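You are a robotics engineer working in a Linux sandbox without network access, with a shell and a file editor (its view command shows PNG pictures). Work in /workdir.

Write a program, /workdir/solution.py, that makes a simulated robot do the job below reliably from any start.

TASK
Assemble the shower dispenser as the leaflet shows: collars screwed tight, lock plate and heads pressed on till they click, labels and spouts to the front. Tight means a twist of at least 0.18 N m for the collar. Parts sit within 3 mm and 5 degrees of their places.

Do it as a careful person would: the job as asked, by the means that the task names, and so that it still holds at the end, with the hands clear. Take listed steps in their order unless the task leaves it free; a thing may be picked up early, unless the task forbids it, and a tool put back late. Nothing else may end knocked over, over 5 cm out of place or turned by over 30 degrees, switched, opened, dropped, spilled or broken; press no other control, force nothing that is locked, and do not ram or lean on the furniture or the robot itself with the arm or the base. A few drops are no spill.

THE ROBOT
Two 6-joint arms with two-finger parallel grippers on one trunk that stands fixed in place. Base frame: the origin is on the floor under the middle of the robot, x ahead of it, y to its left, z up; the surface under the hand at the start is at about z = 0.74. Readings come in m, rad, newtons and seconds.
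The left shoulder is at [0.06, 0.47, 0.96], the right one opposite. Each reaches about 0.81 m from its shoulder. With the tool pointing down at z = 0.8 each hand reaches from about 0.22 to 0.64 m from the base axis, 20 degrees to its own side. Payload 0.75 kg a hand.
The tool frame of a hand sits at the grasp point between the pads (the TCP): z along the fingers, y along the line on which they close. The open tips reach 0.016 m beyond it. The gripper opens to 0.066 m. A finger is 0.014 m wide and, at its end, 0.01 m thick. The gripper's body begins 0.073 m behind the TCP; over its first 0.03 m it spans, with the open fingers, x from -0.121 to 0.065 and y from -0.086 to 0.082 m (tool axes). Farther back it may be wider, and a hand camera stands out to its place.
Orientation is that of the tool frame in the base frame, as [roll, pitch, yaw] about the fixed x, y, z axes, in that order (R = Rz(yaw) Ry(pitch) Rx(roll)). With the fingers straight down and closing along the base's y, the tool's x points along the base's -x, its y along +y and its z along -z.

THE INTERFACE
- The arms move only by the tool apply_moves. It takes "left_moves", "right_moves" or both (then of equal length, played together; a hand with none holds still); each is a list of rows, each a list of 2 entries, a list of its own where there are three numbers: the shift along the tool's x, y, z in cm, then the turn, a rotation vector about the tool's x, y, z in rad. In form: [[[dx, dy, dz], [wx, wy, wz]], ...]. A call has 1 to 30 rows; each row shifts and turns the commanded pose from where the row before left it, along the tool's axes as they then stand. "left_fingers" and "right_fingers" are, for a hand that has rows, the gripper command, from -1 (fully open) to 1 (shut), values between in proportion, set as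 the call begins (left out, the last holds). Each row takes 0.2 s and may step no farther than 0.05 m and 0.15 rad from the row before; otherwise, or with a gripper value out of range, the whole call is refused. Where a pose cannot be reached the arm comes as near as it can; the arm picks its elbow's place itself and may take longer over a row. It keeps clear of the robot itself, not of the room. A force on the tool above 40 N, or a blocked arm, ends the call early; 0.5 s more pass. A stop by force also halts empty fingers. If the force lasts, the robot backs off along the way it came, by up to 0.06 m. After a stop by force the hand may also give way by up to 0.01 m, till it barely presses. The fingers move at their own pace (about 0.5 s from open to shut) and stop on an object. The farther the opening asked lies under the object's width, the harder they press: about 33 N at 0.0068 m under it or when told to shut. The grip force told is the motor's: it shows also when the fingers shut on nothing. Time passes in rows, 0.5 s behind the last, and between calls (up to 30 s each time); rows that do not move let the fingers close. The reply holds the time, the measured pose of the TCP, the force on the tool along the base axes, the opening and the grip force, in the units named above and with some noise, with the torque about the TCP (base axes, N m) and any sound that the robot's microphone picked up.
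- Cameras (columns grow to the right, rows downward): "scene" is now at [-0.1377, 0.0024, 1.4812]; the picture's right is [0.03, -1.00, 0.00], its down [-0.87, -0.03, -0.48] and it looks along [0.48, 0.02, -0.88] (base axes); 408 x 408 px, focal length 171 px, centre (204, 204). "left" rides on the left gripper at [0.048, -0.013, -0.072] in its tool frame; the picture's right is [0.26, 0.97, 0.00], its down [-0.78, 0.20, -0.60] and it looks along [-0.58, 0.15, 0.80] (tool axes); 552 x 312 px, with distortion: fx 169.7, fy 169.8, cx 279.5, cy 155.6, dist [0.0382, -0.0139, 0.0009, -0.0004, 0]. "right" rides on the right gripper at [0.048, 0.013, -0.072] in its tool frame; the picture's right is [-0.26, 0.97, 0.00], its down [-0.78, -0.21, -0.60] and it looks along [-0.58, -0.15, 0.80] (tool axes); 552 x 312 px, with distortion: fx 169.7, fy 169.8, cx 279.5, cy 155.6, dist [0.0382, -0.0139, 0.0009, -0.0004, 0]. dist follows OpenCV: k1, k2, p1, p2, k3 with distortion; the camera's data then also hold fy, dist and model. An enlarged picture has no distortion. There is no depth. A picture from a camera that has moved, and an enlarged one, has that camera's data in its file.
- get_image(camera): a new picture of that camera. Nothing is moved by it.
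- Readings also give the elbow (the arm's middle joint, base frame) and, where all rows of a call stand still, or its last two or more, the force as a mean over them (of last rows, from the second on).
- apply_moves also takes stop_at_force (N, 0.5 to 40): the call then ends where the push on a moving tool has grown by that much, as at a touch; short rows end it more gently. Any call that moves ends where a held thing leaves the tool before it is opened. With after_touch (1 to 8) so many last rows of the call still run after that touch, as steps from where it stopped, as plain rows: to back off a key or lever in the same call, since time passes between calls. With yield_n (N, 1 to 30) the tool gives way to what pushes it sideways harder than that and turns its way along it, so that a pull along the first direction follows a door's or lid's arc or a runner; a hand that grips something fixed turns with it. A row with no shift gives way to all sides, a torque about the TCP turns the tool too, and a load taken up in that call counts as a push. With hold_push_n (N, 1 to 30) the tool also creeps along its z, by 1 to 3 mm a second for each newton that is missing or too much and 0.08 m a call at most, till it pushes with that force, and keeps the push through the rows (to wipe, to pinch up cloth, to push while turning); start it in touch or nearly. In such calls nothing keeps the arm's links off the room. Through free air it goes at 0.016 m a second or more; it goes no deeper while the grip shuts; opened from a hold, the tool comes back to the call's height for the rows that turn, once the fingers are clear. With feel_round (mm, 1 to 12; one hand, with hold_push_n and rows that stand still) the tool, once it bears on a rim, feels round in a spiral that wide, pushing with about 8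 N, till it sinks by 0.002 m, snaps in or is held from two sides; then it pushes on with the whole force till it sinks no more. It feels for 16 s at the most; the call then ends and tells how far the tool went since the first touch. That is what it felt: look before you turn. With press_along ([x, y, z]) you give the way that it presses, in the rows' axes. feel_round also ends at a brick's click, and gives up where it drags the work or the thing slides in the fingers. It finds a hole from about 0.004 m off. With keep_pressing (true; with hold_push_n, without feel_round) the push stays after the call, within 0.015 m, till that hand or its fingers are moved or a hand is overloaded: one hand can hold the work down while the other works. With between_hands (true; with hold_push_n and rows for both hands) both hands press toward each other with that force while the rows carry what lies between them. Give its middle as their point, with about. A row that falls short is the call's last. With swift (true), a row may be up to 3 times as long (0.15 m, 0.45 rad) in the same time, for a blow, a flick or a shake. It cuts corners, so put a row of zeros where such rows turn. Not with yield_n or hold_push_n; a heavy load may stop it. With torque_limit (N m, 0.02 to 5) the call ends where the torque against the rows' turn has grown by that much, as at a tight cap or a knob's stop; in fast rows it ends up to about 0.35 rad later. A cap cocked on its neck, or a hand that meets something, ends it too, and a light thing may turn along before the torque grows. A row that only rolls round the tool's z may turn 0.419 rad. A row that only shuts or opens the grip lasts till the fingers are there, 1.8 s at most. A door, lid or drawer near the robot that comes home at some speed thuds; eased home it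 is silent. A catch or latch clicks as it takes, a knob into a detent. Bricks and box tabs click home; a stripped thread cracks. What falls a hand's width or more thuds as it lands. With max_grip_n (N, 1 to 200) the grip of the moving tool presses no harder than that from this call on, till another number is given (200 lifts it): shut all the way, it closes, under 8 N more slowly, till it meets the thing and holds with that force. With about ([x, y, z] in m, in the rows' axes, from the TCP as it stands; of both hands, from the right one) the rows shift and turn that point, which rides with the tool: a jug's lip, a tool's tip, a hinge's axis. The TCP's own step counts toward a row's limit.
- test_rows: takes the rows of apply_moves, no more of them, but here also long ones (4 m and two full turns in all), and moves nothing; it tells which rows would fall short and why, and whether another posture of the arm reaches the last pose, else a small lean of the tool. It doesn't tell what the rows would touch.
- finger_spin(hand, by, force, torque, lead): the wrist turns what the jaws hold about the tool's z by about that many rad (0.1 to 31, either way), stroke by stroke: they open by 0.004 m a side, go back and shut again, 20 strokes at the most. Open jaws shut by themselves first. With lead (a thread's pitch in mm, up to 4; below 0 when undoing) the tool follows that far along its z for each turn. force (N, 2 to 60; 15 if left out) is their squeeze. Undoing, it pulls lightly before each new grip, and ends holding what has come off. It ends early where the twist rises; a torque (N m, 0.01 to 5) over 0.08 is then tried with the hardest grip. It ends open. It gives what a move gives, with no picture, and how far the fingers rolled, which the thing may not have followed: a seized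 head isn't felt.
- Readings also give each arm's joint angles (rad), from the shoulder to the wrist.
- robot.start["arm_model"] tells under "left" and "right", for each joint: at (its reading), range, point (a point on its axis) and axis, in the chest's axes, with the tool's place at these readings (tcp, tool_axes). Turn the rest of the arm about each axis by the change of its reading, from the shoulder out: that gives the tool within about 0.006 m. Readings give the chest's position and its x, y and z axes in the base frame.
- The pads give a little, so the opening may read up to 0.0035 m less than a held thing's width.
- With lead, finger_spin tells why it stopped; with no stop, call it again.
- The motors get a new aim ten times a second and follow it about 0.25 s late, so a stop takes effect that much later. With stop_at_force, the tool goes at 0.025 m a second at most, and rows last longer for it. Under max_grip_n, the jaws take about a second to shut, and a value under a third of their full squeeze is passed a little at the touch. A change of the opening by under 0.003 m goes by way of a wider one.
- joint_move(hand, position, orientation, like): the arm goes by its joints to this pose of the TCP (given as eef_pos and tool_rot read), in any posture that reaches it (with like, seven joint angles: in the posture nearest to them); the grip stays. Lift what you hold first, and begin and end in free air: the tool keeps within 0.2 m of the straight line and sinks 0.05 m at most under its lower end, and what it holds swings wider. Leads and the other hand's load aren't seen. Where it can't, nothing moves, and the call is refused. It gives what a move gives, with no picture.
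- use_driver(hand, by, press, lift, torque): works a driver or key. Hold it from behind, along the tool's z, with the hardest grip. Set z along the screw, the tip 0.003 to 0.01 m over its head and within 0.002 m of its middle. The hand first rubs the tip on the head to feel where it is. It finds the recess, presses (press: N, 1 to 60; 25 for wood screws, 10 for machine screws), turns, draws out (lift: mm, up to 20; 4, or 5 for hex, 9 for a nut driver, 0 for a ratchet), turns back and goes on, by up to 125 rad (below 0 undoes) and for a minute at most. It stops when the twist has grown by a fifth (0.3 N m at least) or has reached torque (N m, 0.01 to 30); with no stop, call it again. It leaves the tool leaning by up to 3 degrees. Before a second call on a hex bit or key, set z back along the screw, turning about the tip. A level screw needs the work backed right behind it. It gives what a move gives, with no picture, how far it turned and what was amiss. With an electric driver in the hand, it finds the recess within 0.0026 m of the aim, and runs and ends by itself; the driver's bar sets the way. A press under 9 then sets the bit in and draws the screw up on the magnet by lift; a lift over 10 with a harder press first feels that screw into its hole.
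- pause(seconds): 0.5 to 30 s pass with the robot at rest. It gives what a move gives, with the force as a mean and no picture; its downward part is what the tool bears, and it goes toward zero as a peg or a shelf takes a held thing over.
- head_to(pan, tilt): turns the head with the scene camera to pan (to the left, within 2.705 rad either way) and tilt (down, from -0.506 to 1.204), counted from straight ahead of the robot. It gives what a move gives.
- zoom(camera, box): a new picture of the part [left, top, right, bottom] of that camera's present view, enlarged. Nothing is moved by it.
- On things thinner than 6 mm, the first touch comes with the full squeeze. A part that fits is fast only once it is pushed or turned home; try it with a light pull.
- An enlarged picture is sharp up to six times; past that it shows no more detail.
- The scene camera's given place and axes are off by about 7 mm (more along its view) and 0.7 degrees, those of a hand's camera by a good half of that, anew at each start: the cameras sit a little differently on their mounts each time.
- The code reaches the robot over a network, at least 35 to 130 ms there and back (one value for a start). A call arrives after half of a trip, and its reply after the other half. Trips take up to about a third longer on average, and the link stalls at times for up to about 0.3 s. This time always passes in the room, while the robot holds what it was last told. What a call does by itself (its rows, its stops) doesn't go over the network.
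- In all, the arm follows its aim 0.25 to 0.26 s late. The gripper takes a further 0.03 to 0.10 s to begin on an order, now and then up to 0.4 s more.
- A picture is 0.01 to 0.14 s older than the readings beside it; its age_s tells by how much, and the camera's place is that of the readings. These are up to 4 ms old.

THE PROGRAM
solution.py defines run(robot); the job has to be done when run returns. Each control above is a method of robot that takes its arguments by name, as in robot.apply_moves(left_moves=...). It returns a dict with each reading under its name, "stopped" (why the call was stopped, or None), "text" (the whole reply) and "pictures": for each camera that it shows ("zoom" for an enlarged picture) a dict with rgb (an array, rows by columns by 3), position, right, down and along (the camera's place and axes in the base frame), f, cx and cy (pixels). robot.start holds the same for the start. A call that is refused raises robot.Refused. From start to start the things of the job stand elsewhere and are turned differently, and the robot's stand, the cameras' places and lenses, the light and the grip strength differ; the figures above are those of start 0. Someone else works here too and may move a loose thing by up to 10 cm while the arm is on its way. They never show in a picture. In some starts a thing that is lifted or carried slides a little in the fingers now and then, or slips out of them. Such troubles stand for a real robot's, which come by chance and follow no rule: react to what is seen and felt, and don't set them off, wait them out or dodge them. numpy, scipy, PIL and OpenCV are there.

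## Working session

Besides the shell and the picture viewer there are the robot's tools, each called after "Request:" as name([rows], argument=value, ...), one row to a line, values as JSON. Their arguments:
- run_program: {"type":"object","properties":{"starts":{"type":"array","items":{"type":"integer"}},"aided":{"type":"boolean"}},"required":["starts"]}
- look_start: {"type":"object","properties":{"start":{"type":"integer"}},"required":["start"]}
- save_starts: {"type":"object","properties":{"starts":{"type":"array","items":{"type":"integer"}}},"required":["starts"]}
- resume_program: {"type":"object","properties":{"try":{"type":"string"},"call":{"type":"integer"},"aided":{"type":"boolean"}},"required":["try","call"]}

Start 0 reads:
time: 0.0
left_eef_pos: [0.2735, 0.0939, 1.0574]
left_tool_rot: [3.128, -0.007, 3.138]
left_ft_force: [0.1, 0.1, -1.0]
left_moment: [0.0, 0.02, 0.01]
left_width: 0.0661
left_grip_force: 0.0
left_joint angles: [1.054, 0.267, 0.0, 1.225, 0.0, 1.667, 1.051]
left_elbow: [0.1296, 0.3536, 1.2344]
right_eef_pos: [0.3683, -0.196, 1.0245]
right_tool_rot: [-3.135, -0.011, -3.136]
right_ft_force: [-0.3, -1.0, -1.3]
right_moment: [0.0, -0.06, 0.03]
right_width: 0.0659
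right_grip_force: 0.0
right_joint angles: [0.726, 0.192, 0.0, 1.442, 0.002, 1.522, 0.721]
right_elbow: [0.146, -0.3917, 1.2443]
chest position: [-0.0001, 0.0, 0.96]
chest axes: [[1.0, -0.0002, 0.0], [0.0002, 1.0, 0.0], [0.0, 0.0, 1.0]]
head pan, tilt: [0.035, 1.066]
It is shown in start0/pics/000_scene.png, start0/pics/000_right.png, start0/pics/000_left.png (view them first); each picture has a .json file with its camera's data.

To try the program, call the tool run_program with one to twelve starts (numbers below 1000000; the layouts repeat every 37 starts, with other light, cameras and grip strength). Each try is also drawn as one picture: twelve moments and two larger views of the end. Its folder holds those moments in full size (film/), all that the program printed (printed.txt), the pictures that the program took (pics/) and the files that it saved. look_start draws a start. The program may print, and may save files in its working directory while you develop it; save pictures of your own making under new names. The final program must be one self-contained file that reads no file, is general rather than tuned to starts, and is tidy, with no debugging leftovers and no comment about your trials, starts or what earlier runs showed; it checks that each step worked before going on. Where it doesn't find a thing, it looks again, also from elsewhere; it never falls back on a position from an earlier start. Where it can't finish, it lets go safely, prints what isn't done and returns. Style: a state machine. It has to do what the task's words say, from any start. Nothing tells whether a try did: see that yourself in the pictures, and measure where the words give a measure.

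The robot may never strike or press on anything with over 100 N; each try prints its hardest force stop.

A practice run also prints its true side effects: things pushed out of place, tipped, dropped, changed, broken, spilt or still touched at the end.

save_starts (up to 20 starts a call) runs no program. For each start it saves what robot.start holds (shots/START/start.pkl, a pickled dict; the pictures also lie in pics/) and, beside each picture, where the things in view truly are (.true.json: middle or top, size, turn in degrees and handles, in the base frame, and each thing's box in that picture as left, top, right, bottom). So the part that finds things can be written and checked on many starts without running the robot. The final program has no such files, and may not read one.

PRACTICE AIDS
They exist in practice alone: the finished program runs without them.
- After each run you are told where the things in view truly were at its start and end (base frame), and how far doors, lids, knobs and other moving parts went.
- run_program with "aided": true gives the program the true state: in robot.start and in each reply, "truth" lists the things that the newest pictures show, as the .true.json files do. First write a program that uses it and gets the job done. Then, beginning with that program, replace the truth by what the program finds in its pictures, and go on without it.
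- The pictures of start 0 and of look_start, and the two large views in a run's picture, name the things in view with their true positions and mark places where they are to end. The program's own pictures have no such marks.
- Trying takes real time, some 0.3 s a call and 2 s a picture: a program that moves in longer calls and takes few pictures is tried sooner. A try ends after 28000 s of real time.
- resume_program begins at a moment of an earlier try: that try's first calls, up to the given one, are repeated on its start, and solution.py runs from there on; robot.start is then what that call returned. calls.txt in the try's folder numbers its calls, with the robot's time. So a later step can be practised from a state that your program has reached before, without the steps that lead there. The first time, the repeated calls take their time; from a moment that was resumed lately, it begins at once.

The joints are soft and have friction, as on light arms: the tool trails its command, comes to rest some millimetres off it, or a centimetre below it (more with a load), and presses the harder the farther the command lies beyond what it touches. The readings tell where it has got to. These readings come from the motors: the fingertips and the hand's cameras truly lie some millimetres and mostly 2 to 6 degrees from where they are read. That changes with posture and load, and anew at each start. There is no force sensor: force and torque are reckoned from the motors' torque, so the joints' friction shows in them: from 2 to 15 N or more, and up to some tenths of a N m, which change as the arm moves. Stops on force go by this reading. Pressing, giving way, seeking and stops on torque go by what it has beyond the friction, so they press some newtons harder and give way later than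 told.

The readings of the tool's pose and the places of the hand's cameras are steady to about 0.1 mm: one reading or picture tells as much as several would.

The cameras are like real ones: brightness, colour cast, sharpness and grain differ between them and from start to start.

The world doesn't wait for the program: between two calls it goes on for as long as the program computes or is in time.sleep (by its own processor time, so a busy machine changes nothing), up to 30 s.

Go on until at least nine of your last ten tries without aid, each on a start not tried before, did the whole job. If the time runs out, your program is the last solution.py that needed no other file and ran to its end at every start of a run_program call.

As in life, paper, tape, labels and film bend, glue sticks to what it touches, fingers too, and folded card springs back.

```bash
cd /workdir; ls -laR . | head -50; for f in start0/pics/*.json; do echo $f; cat $f; echo; done; nproc; free -g; python3 -c "import cv2, scipy, numpy; print(cv2.__version__, scipy.__version__, numpy.__version__)"; python3 --version; pip list 2>/dev/null
```

```text
.:
total 16
drwxr-xr-x  4 agent agent 4096 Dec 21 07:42 .
drwxr-xr-x 22 root  root  4096 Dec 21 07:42 ..
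drwxr-xr-x  2 agent agent 4096 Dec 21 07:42 pics
drwxr-xr-x  3 agent agent 4096 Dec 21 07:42 start0

./pics:
total 8
drwxr-xr-x 2 agent agent 4096 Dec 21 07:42 .
drwxr-xr-x 4 agent agent 4096 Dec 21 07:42 ..

./start0:
total 12
drwxr-xr-x 3 agent agent 4096 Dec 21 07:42 .
drwxr-xr-x 4 agent agent 4096 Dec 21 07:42 ..
drwxr-xr-x 2 agent agent 4096 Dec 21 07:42 pics

./start0/pics:
total 728
drwxr-xr-x 2 agent agent   4096 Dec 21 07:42 .
drwxr-xr-x 3 agent agent   4096 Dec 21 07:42 ..
-rw-r--r-- 1 agent agent    274 Jan  1  1970 000_left.json
-rw-r--r-- 1 agent agent 241710 Jan  1  1970 000_left.png
-rw-r--r-- 1 agent agent    278 Jan  1  1970 000_right.json
-rw-r--r-- 1 agent agent 227906 Jan  1  1970 000_right.png
-rw-r--r-- 1 agent agent    199 Jan  1  1970 000_scene.json
-rw-r--r-- 1 agent agent 248065 Jan  1  1970 000_scene.png
start0/pics/000_left.json
{"position": [0.2254, 0.0796, 1.1298], "right": [-0.2515, 0.9677, 0.0152], "down": [0.7815, 0.1939, 0.5932], "along": [0.5711, 0.161, -0.805], "f": 169.7, "cx": 279.5, "cy": 155.6, "fy": 169.8, "dist": [0.0382, -0.0139, 0.0009, -0.0004, 0], "model": "radial", "age_s": 0.04}
start0/pics/000_right.json
{"position": [0.3204, -0.1831, 1.0977], "right": [0.2521, 0.9677, -0.0115], "down": [0.7835, -0.197, 0.5893], "along": [0.568, -0.1575, -0.8078], "f": 169.7, "cx": 279.5, "cy": 155.6, "fy": 169.8, "dist": [0.0382, -0.0139, 0.0009, -0.0004, 0], "model": "radial", "age_s": 0.028}
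start0/pics/000_scene.json
{"position": [-0.1377, 0.0024, 1.4812], "right": [0.0344, -0.9994, 0.0], "down": [-0.8747, -0.0301, -0.4838], "along": [0.4835, 0.0166, -0.8752], "f": 170.9, "cx": 204.0, "cy": 204.0, "age_s": 0.014}
2
               total        used        free      shared  buff/cache   available
Mem:               3           0           3           0           0           3
Swap:              0           0           0
4.12.0 1.16.1 2.3.5
Python 3.13.15
```

View /workdir/start0/pics/000_scene.png

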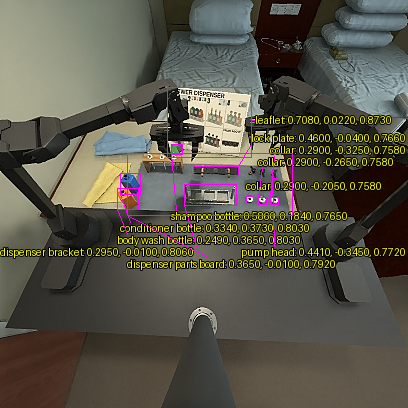

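View /workdir/start0/pics/000_right.png

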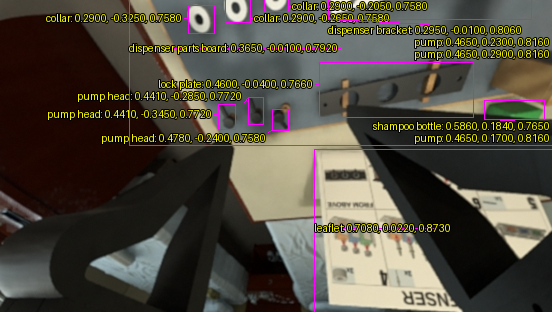

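View /workdir/start0/pics/000_left.png

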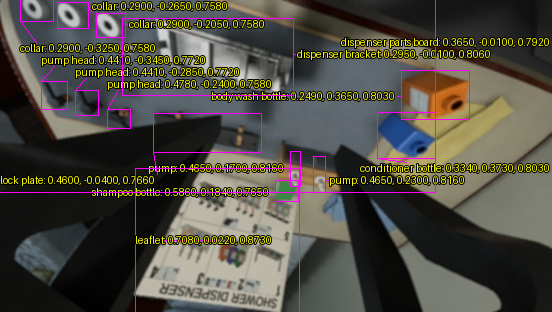

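Request:
save_starts(starts=[0,1,2,3,4,5,6,7,8,9,10,11,12,13,14,15,16,17,18,19])

```text
shots/0: start.pkl, pics/000_scene.true.json, pics/000_right.true.json, pics/000_left.true.json
shots/1: start.pkl, pics/000_scene.true.json, pics/000_right.true.json, pics/000_left.true.json
shots/2: start.pkl, pics/000_scene.true.json, pics/000_right.true.json, pics/000_left.true.json
shots/3: start.pkl, pics/000_scene.true.json, pics/000_right.true.json, pics/000_left.true.json
shots/4: start.pkl, pics/000_scene.true.json, pics/000_right.true.json, pics/000_left.true.json
shots/5: start.pkl, pics/000_scene.true.json, pics/000_right.true.json, pics/000_left.true.json
shots/6: start.pkl, pics/000_scene.true.json, pics/000_right.true.json, pics/000_left.true.json
shots/7: start.pkl, pics/000_scene.true.json, pics/000_right.true.json, pics/000_left.true.json
shots/8: start.pkl, pics/000_scene.true.json, pics/000_right.true.json, pics/000_left.true.json
shots/9: start.pkl, pics/000_scene.true.json, pics/000_right.true.json, pics/000_left.true.json
shots/10: start.pkl, pics/000_scene.true.json, pics/000_right.true.json, pics/000_left.true.json
shots/11: start.pkl, pics/000_scene.true.json, pics/000_right.true.json, pics/000_left.true.json
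shots/12: start.pkl, pics/000_scene.true.json, pics/000_right.true.json, pics/000_left.true.json
shots/13: start.pkl, pics/000_scene.true.json, pics/000_right.true.json, pics/000_left.true.json
shots/14: start.pkl, pics/000_scene.true.json, pics/000_right.true.json, pics/000_left.true.json
shots/15: start.pkl, pics/000_scene.true.json, pics/000_right.true.json, pics/000_left.true.json
shots/16: start.pkl, pics/000_scene.true.json, pics/000_right.true.json, pics/000_left.true.json
shots/17: start.pkl, pics/000_scene.true.json, pics/000_right.true.json, pics/000_left.true.json
shots/18: start.pkl, pics/000_scene.true.json, pics/000_right.true.json, pics/000_left.true.json
shots/19: start.pkl, pics/000_scene.true.json, pics/000_right.true.json, pics/000_left.true.json
```

Request:
look_start(start=1)

```text
time: 0.0
left_eef_pos: [0.3443, 0.0727, 1.0365]
left_tool_rot: [3.127, -0.01, 3.136]
left_ft_force: [0.9, 0.1, -0.4]
left_moment: [-0.02, -0.01, 0.0]
left_width: 0.0661
left_grip_force: 0.1
left_joint angles: [0.949, 0.496, 0.0, 0.941, 0.002, 1.724, 0.942]
left_elbow: [0.1739, 0.3109, 1.1966]
right_eef_pos: [0.3327, -0.2535, 1.0959]
right_tool_rot: [-3.133, -0.01, -3.14]
right_ft_force: [-0.3, 0.2, 0.5]
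right_moment: [-0.07, 0.02, 0.02]
right_width: 0.0661
right_grip_force: 0.0
right_joint angles: [0.672, -0.023, 0.0, 1.478, 0.0, 1.7, 0.668]
right_elbow: [0.1021, -0.4377, 1.2603]
chest position: [-0.0001, 0.0001, 0.9601]
chest axes: [[1.0, -0.0002, 0.0], [0.0002, 1.0, 0.0], [0.0, 0.0, 1.0]]
head pan, tilt: [0.017, 0.826]
pictures: runs/002_start1/pics/000_scene.png, runs/002_start1/pics/000_right.png, runs/002_start1/pics/000_left.png
```

```bash
cd /workdir; ls runs runs/*; cat shots/0/pics/000_scene.true.json; echo; cat shots/1/pics/000_scene.true.json; python3 -c "
import pickle
d=pickle.load(open('shots/0/start.pkl','rb'))
for k,v in d.items():
    if k!='pictures': print(k, repr(v))
print({k:{a:(b if a!='rgb' else b.shape) for a,b in v.items()} for k,v in d['pictures'].items()})
"
```

```text
runs:
002_start1

runs/002_start1:
pics
{"time_s": 0.0, "things": [{"name": "shampoo bottle", "centre": [0.586, 0.184, 0.765], "size": [0.05, 0.05, 0.106], "yaw": -156.0, "tilt": 90, "foot_top_z": [0.74, 0.79], "box": [171, 144, 182, 154]}, {"name": "pump", "centre": [0.465, 0.29, 0.816], "size": [0.023, 0.023, 0.12], "yaw": -90.0, "tilt": 0, "foot_top_z": [0.756, 0.876]}, {"name": "conditioner bottle", "centre": [0.334, 0.373, 0.803], "size": [0.05, 0.05, 0.106], "yaw": 80.0, "tilt": 0, "foot_top_z": [0.75, 0.856], "box": [120, 173, 140, 194]}, {"name": "pump", "centre": [0.465, 0.23, 0.816], "size": [0.023, 0.023, 0.12], "yaw": -90.0, "tilt": 0, "foot_top_z": [0.756, 0.876]}, {"name": "body wash bottle", "centre": [0.249, 0.365, 0.803], "size": [0.05, 0.05, 0.106], "yaw": 38.0, "tilt": 0, "foot_top_z": [0.75, 0.856], "box": [117, 188, 138, 209]}, {"name": "pump", "centre": [0.465, 0.17, 0.816], "size": [0.023, 0.023, 0.12], "yaw": -90.0, "tilt": 0, "foot_top_z": [0.756, 0.876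]}, {"name": "collar", "centre": [0.29, -0.205, 0.758], "size": [0.032, 0.03, 0.016], "yaw": -90.0, "tilt": 0, "foot_top_z": [0.75, 0.766], "box": [246, 196, 253, 203]}, {"name": "pump head", "centre": [0.478, -0.24, 0.758], "size": [0.025, 0.053, 0.021], "yaw": 104.0, "tilt": 21, "foot_top_z": [0.738, 0.777]}, {"name": "collar", "centre": [0.29, -0.265, 0.758], "size": [0.032, 0.03, 0.016], "yaw": -90.0, "tilt": 0, "foot_top_z": [0.75, 0.766], "box": [258, 197, 266, 204]}, {"name": "pump head", "centre": [0.441, -0.285, 0.772], "size": [0.025, 0.053, 0.021], "yaw": -90.0, "tilt": 0, "foot_top_z": [0.762, 0.783]}, {"name": "collar", "centre": [0.29, -0.325, 0.758], "size": [0.032, 0.03, 0.016], "yaw": -90.0, "tilt": 0, "foot_top_z": [0.75, 0.766], "box": [270, 197, 278, 204]}, {"name": "pump head", "centre": [0.441, -0.345, 0.772], "size": [0.025, 0.053, 0.021], "yaw": -90.0, "tilt": 0, "foot_top_z": [0.762, 0.783], "box": [272, 169, 277, 178]}, {"name": "lock plate", "centre": [0.46, -0.04, 0.766], "size": [0.238, 0.046, 0.005], "yaw": -90.0, "tilt": 0, "foot_top_z": [0.764, 0.769], "box": [193, 166, 238, 175]}, {"name": "dispenser bracket", "centre": [0.295, -0.01, 0.806], "size": [0.24, 0.07, 0.112], "yaw": -90.0, "tilt": 0, "foot_top_z": [0.75, 0.862], "box": [184, 184, 236, 205]}, {"name": "dispenser parts board", "centre": [0.365, -0.01, 0.792], "size": [0.78, 0.31, 0.104], "yaw": -90.0, "tilt": 0, "foot_top_z": [0.74, 0.844], "box": [127, 153, 292, 215]}, {"name": "leaflet", "centre": [0.708, 0.022, 0.873], "size": [0.42, 0.193, 0.265], "yaw": -98.0, "tilt": 0, "foot_top_z": [0.74, 1.005], "box": [167, 87, 251, 157]}]}
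{"time_s": 0.0, "things": [{"name": "shampoo bottle", "centre": [0.329, 0.112, 0.803], "size": [0.05, 0.05, 0.106], "yaw": 126.0, "tilt": 0, "foot_top_z": [0.75, 0.856], "box": [170, 228, 188, 253]}, {"name": "pump", "centre": [0.515, 0.24, 0.816], "size": [0.023, 0.023, 0.12], "yaw": -90.0, "tilt": 0, "foot_top_z": [0.756, 0.876], "box": [153, 196, 159, 213]}, {"name": "conditioner bottle", "centre": [0.44, 0.076, 0.803], "size": [0.05, 0.05, 0.106], "yaw": 80.0, "tilt": 0, "foot_top_z": [0.75, 0.856], "box": [182, 209, 196, 230]}, {"name": "pump", "centre": [0.515, 0.18, 0.816], "size": [0.023, 0.023, 0.12], "yaw": -90.0, "tilt": 0, "foot_top_z": [0.756, 0.876]}, {"name": "body wash bottle", "centre": [0.267, 0.232, 0.803], "size": [0.05, 0.05, 0.106], "yaw": 12.0, "tilt": 0, "foot_top_z": [0.75, 0.856], "box": [139, 242, 157, 265]}, {"name": "pump", "centre": [0.515, 0.12, 0.816], "size": [0.023, 0.023, 0.12], "yaw": -90.0, "tilt": 0, "foot_top_z": [0.756, 0.876]}, {"name": "collar", "centre": [0.34, -0.255, 0.758], "size": [0.032, 0.03, 0.016], "yaw": -90.0, "tilt": 0, "foot_top_z": [0.75, 0.766], "box": [259, 240, 267, 248]}, {"name": "pump head", "centre": [0.491, -0.275, 0.772], "size": [0.025, 0.053, 0.021], "yaw": -90.0, "tilt": 0, "foot_top_z": [0.762, 0.783], "box": [259, 210, 264, 219]}, {"name": "collar", "centre": [0.327, -0.317, 0.758], "size": [0.032, 0.03, 0.016], "yaw": 38.0, "tilt": 0, "foot_top_z": [0.75, 0.766], "box": [274, 242, 282, 250]}, {"name": "pump head", "centre": [0.491, -0.335, 0.772], "size": [0.025, 0.053, 0.021], "yaw": -90.0, "tilt": 0, "foot_top_z": [0.762, 0.783], "box": [271, 210, 277, 219]}, {"name": "collar", "centre": [0.34, -0.375, 0.758], "size": [0.032, 0.03, 0.016], "yaw": -90.0, "tilt": 0, "foot_top_z": [0.75, 0.766], "box":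 [286, 240, 295, 248]}, {"name": "pump head", "centre": [0.491, -0.395, 0.772], "size": [0.025, 0.053, 0.021], "yaw": -90.0, "tilt": 0, "foot_top_z": [0.762, 0.783], "box": [283, 210, 289, 219]}, {"name": "lock plate", "centre": [0.51, -0.09, 0.766], "size": [0.238, 0.046, 0.005], "yaw": -90.0, "tilt": 0, "foot_top_z": [0.764, 0.769], "box": [200, 209, 248, 217]}, {"name": "dispenser bracket", "centre": [0.345, -0.06, 0.806], "size": [0.24, 0.07, 0.112], "yaw": -90.0, "tilt": 0, "foot_top_z": [0.75, 0.862], "box": [192, 228, 248, 250]}, {"name": "dispenser parts board", "centre": [0.415, -0.06, 0.792], "size": [0.78, 0.31, 0.104], "yaw": -90.0, "tilt": 0, "foot_top_z": [0.74, 0.844], "box": [128, 197, 313, 263]}]}stopped None
text 'time: 0.0\nleft_eef_pos: [0.2735, 0.0939, 1.0574]\nleft_tool_rot: [3.128, -0.007, 3.138]\nleft_ft_force: [0.1, 0.1, -1.0]\nleft_moment: [0.0, 0.02, 0.01]\nleft_width: 0.0661\nleft_grip_force: 0.0\nleft_joint angles: [1.054, 0.267, 0.0, 1.225, 0.0, 1.667, 1.051]\nleft_elbow: [0.1296, 0.3536, 1.2344]\nright_eef_pos: [0.3683, -0.196, 1.0245]\nright_tool_rot: [-3.135, -0.011, -3.136]\nright_ft_force: [-0.3, -1.0, -1.3]\nright_moment: [0.0, -0.06, 0.03]\nright_width: 0.0659\nright_grip_force: 0.0\nright_joint angles: [0.726, 0.192, 0.0, 1.442, 0.002, 1.522, 0.721]\nright_elbow: [0.146, -0.3917, 1.2443]\nchest position: [-0.0001, 0.0, 0.96]\nchest axes: [[1.0, -0.0002, 0.0], [0.0002, 1.0, 0.0], [0.0, 0.0, 1.0]]\nhead pan, tilt: [0.035, 1.066]'
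time 0.0
left_eef_pos [0.2735, 0.0939, 1.0574]
left_tool_rot [3.128, -0.007, 3.138]
left_ft_force [0.1, 0.1, -1.0]
left_moment [0.0, 0.02, 0.01]
left_width 0.0661
left_grip_force 0.0
left_joint angles [1.054, 0.267, 0.0, 1.225, 0.0, 1.667, 1.051]
left_elbow [0.1296, 0.3536, 1.2344]
right_eef_pos [0.3683, -0.196, 1.0245]
right_tool_rot [-3.135, -0.011, -3.136]
right_ft_force [-0.3, -1.0, -1.3]
right_moment [0.0, -0.06, 0.03]
right_width 0.0659
right_grip_force 0.0
right_joint angles [0.726, 0.192, 0.0, 1.442, 0.002, 1.522, 0.721]
right_elbow [0.146, -0.3917, 1.2443]
chest position [-0.0001, 0.0, 0.96]
chest axes [[1.0, -0.0002, 0.0], [0.0002, 1.0, 0.0], [0.0, 0.0, 1.0]]
head pan, tilt [0.035, 1.066]
arm_model {'left': {'at': [1.05488, 0.26756, 0.00017, 1.22452, 0.0, 1.66644, 1.05016], 'range': [[-3.05433, 3.05433], [-1.81514, 1.22173], [0.0, 0.0], [0.03491, 3.10669], [-3.05433, 3.05433], [-1.8326, 2.19911], [-3.05433, 3.05433]], 'point': [[0.06, 0.47, -0.048], [0.06, 0.47, 0.0], [0.06, 0.47, 0.0], [0.1275, 0.351, 0.2736], [0.2258, 0.1776, 0.2893], [0.275, 0.0909, 0.2971], [0.2741, 0.0925, 0.1924]], 'axis': [[0.0, 0.0, -1.0], [0.8698, 0.4934, 0.0], [0.0, 0.0, 0.0], [0.8698, 0.4934, 0.0], [-0.4918, 0.8671, -0.0785], [0.8698, 0.4934, 0.0001], [0.0083, -0.0148, 0.9999]], 'slides': [False, False, False, False, False, False, False], 'tcp': [0.2734, 0.0939, 0.0974], 'tool_axes': [[-1.0, 0.0039, 0.0076], [0.004, 0.9999, 0.0148], [-0.0075, 0.0148, -0.9999]]}, 'right': {'at': [0.72623, 0.19251, 0.0, 1.44094, 0.00227, 1.52193, 0.72065], 'range': [[-3.05433, 3.05433], [-1.81514, 1.22173], [0.0, 0.0], [0.03491, 3.10669], [-3.05433, 3.05433], [-1.8326, 2.19911], [-3.05433, 3.05433]], 'point': [[0.06, -0.47, -0.0481], [0.06, -0.47, 0.0], [0.06, -0.47, 0.0], [0.1466, -0.3931, 0.2831], [0.2959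, -0.2605, 0.2705], [0.3705, -0.1942, 0.2643], [0.3693, -0.195, 0.1595]], 'axis': [[0.0, 0.0, 1.0], [-0.6641, 0.7477, 0.0], [0.0, 0.0, 0.0], [-0.6641, 0.7477, 0.0], [0.7462, 0.6628, -0.0626], [-0.664, 0.7478, 0.0022], [-0.0118, -0.0076, -0.9999]], 'slides': [False, False, False, False, False, False, False], 'tcp': [0.3682, -0.1957, 0.0645], 'tool_axes': [[-0.9999, -0.0047, 0.0111], [-0.0048, 1.0, -0.0075], [-0.011, -0.0076, -0.9999]]}}
{'scene': {'position': array([-0.1377,  0.0024,  1.4812]), 'right': array([ 0.0344, -0.9994,  0.    ]), 'down': array([-0.8747, -0.0301, -0.4838]), 'along': array([ 0.4835,  0.0166, -0.8752]), 'f': 170.9, 'cx': 204.0, 'cy': 204.0, 'age_s': 0.014, 'rgb': (408, 408, 3)}, 'right': {'position': array([ 0.3204, -0.1831,  1.0977]), 'right': array([ 0.2521,  0.9677, -0.0115]), 'down': array([ 0.7835, -0.197 ,  0.5893]), 'along': array([ 0.568 , -0.1575, -0.8078]), 'f': 169.7, 'cx': 279.5, 'cy': 155.6, 'fy': 169.8, 'dist': array([ 0.0382, -0.0139,  0.0009, -0.0004,  0.    ]), 'model': 'radial', 'age_s': 0.028, 'rgb': (312, 552, 3)}, 'left': {'position': array([0.2254, 0.0796, 1.1298]), 'right': array([-0.2515,  0.9677,  0.0152]), 'down': array([0.7815, 0.1939, 0.5932]), 'along': array([ 0.5711,  0.161 , -0.805 ]), 'f': 169.7, 'cx': 279.5, 'cy': 155.6, 'fy': 169.8, 'dist': array([ 0.0382, -0.0139,  0.0009, -0.0004,  0.    ]), 'model': 'radial', 'age_s': 0.04, 'rgb': (312, 552, 3)}}
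```

View /workdir/runs/002_start1/pics/000_scene.png

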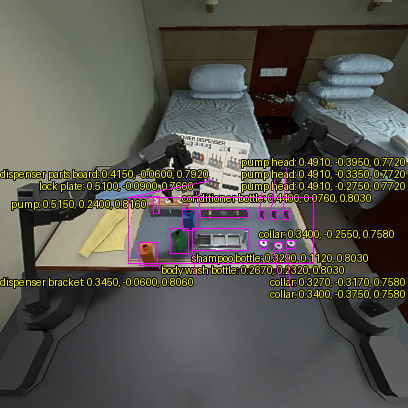

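Request:
save_starts(starts=[20,21,22,23,24,25,26,27,28,29,30,31,32,33,34,35,36,37,38,39])

```text
shots/20: start.pkl, pics/000_scene.true.json, pics/000_right.true.json, pics/000_left.true.json
shots/21: start.pkl, pics/000_scene.true.json, pics/000_right.true.json, pics/000_left.true.json
shots/22: start.pkl, pics/000_scene.true.json, pics/000_right.true.json, pics/000_left.true.json
shots/23: start.pkl, pics/000_scene.true.json, pics/000_right.true.json, pics/000_left.true.json
shots/24: start.pkl, pics/000_scene.true.json, pics/000_right.true.json, pics/000_left.true.json
shots/25: start.pkl, pics/000_scene.true.json, pics/000_right.true.json, pics/000_left.true.json
shots/26: start.pkl, pics/000_scene.true.json, pics/000_right.true.json, pics/000_left.true.json
shots/27: start.pkl, pics/000_scene.true.json, pics/000_right.true.json, pics/000_left.true.json
shots/28: start.pkl, pics/000_scene.true.json, pics/000_right.true.json, pics/000_left.true.json
shots/29: start.pkl, pics/000_scene.true.json, pics/000_right.true.json, pics/000_left.true.json
shots/30: start.pkl, pics/000_scene.true.json, pics/000_right.true.json, pics/000_left.true.json
shots/31: start.pkl, pics/000_scene.true.json, pics/000_right.true.json, pics/000_left.true.json
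shots/32: start.pkl, pics/000_scene.true.json, pics/000_right.true.json, pics/000_left.true.json
shots/33: start.pkl, pics/000_scene.true.json, pics/000_right.true.json, pics/000_left.true.json
shots/34: start.pkl, pics/000_scene.true.json, pics/000_right.true.json, pics/000_left.true.json
shots/35: start.pkl, pics/000_scene.true.json, pics/000_right.true.json, pics/000_left.true.json
shots/36: start.pkl, pics/000_scene.true.json, pics/000_right.true.json, pics/000_left.true.json
shots/37: start.pkl, pics/000_scene.true.json, pics/000_right.true.json, pics/000_left.true.json
shots/38: start.pkl, pics/000_scene.true.json, pics/000_right.true.json, pics/000_left.true.json
shots/39: start.pkl, pics/000_scene.true.json, pics/000_right.true.json, pics/000_left.true.json
```

```bash
cd /workdir; cat > lay.py <<'E'
import json,pickle,sys
for s in range(40):
    try: d=pickle.load(open(f'shots/{s}/start.pkl','rb'))
    except: continue
    things={}
    for c in ['scene','left','right']:
        for t in json.load(open(f'shots/{s}/pics/000_{c}.true.json'))['things']:
            things[(t['name'],tuple(t['centre']))]=t
    b=[t for t in things.values() if t['name']=='dispenser bracket'][0]
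    print('==',s,'bracket',b['centre'],b['yaw'],'L',d['left_eef_pos'],'R',d['right_eef_pos'], 'n',len(things))
    out=[]
    for (n,c),t in sorted(things.items()):
        if n in('dispenser bracket',): continue
        r=[round(c[i]-b['centre'][i],3) for i in range(2)]
        if n=='pump' and t['yaw']==-90 and t['tilt']==0 and r[0]==0.17: continue
        if n=='collar' and t['yaw']==-90 and t['tilt']==0 and r[0]==-0.005: continue
        if n=='pump head' and t['yaw']==-90 and t['tilt']==0 and r[0]==0.146: continue
        if n=='lock plate' and r==[0.165,-0.03]: continue
        if n=='dispenser parts board' and r==[0.07,0]: continue
        print('    ',n,c,'rel',r,t['yaw'],t['tilt'])
E
python3 lay.py
```

```text
== 0 bracket [0.295, -0.01, 0.806] -90.0 L [0.2735, 0.0939, 1.0574] R [0.3683, -0.196, 1.0245] n 16
     body wash bottle (0.249, 0.365, 0.803) rel [-0.046, 0.375] 38.0 0
     conditioner bottle (0.334, 0.373, 0.803) rel [0.039, 0.383] 80.0 0
     leaflet (0.708, 0.022, 0.873) rel [0.413, 0.032] -98.0 0
     pump head (0.478, -0.24, 0.758) rel [0.183, -0.23] 104.0 21
     shampoo bottle (0.586, 0.184, 0.765) rel [0.291, 0.194] -156.0 90
== 1 bracket [0.345, -0.06, 0.806] -90.0 L [0.3443, 0.0727, 1.0365] R [0.3327, -0.2535, 1.0959] n 15
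     body wash bottle (0.267, 0.232, 0.803) rel [-0.078, 0.292] 12.0 0
     collar (0.327, -0.317, 0.758) rel [-0.018, -0.257] 38.0 0
     conditioner bottle (0.44, 0.076, 0.803) rel [0.095, 0.136] 80.0 0
     shampoo bottle (0.329, 0.112, 0.803) rel [-0.016, 0.172] 126.0 0
== 2 bracket [0.345, 0.09, 0.806] -90.0 L [0.3585, 0.2909, 1.065] R [0.3437, -0.0797, 1.0215] n 15
     body wash bottle (0.628, 0.292, 0.765) rel [0.283, 0.202] -60.0 90
     conditioner bottle (0.261, 0.049, 0.803) rel [-0.084, -0.041] -44.0 0
     shampoo bottle (0.49, 0.471, 0.803) rel [0.145, 0.381] 96.0 0
== 3 bracket [0.395, -0.06, 0.806] -90.0 L [0.273, 0.6281, 1.0019] R [0.348, -0.2305, 1.0503] n 13
     body wash bottle (0.389, 0.236, 0.803) rel [-0.006, 0.296] 40.0 0
     collar (0.377, -0.254, 0.758) rel [-0.018, -0.194] -82.0 0
     conditioner bottle (0.506, 0.134, 0.803) rel [0.111, 0.194] -11.0 0
     pump head (0.56, -0.412, 0.76) rel [0.165, -0.352] -70.0 0
     shampoo bottle (0.7, 0.247, 0.765) rel [0.305, 0.307] 119.0 90Traceback (most recent call last):
  File "/workdir/lay.py", line 20, in <module>
    print('    ',n,c,'rel',r,t['yaw'],t['tilt'])
                             ~^^^^^^^
KeyError: 'yaw'
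```

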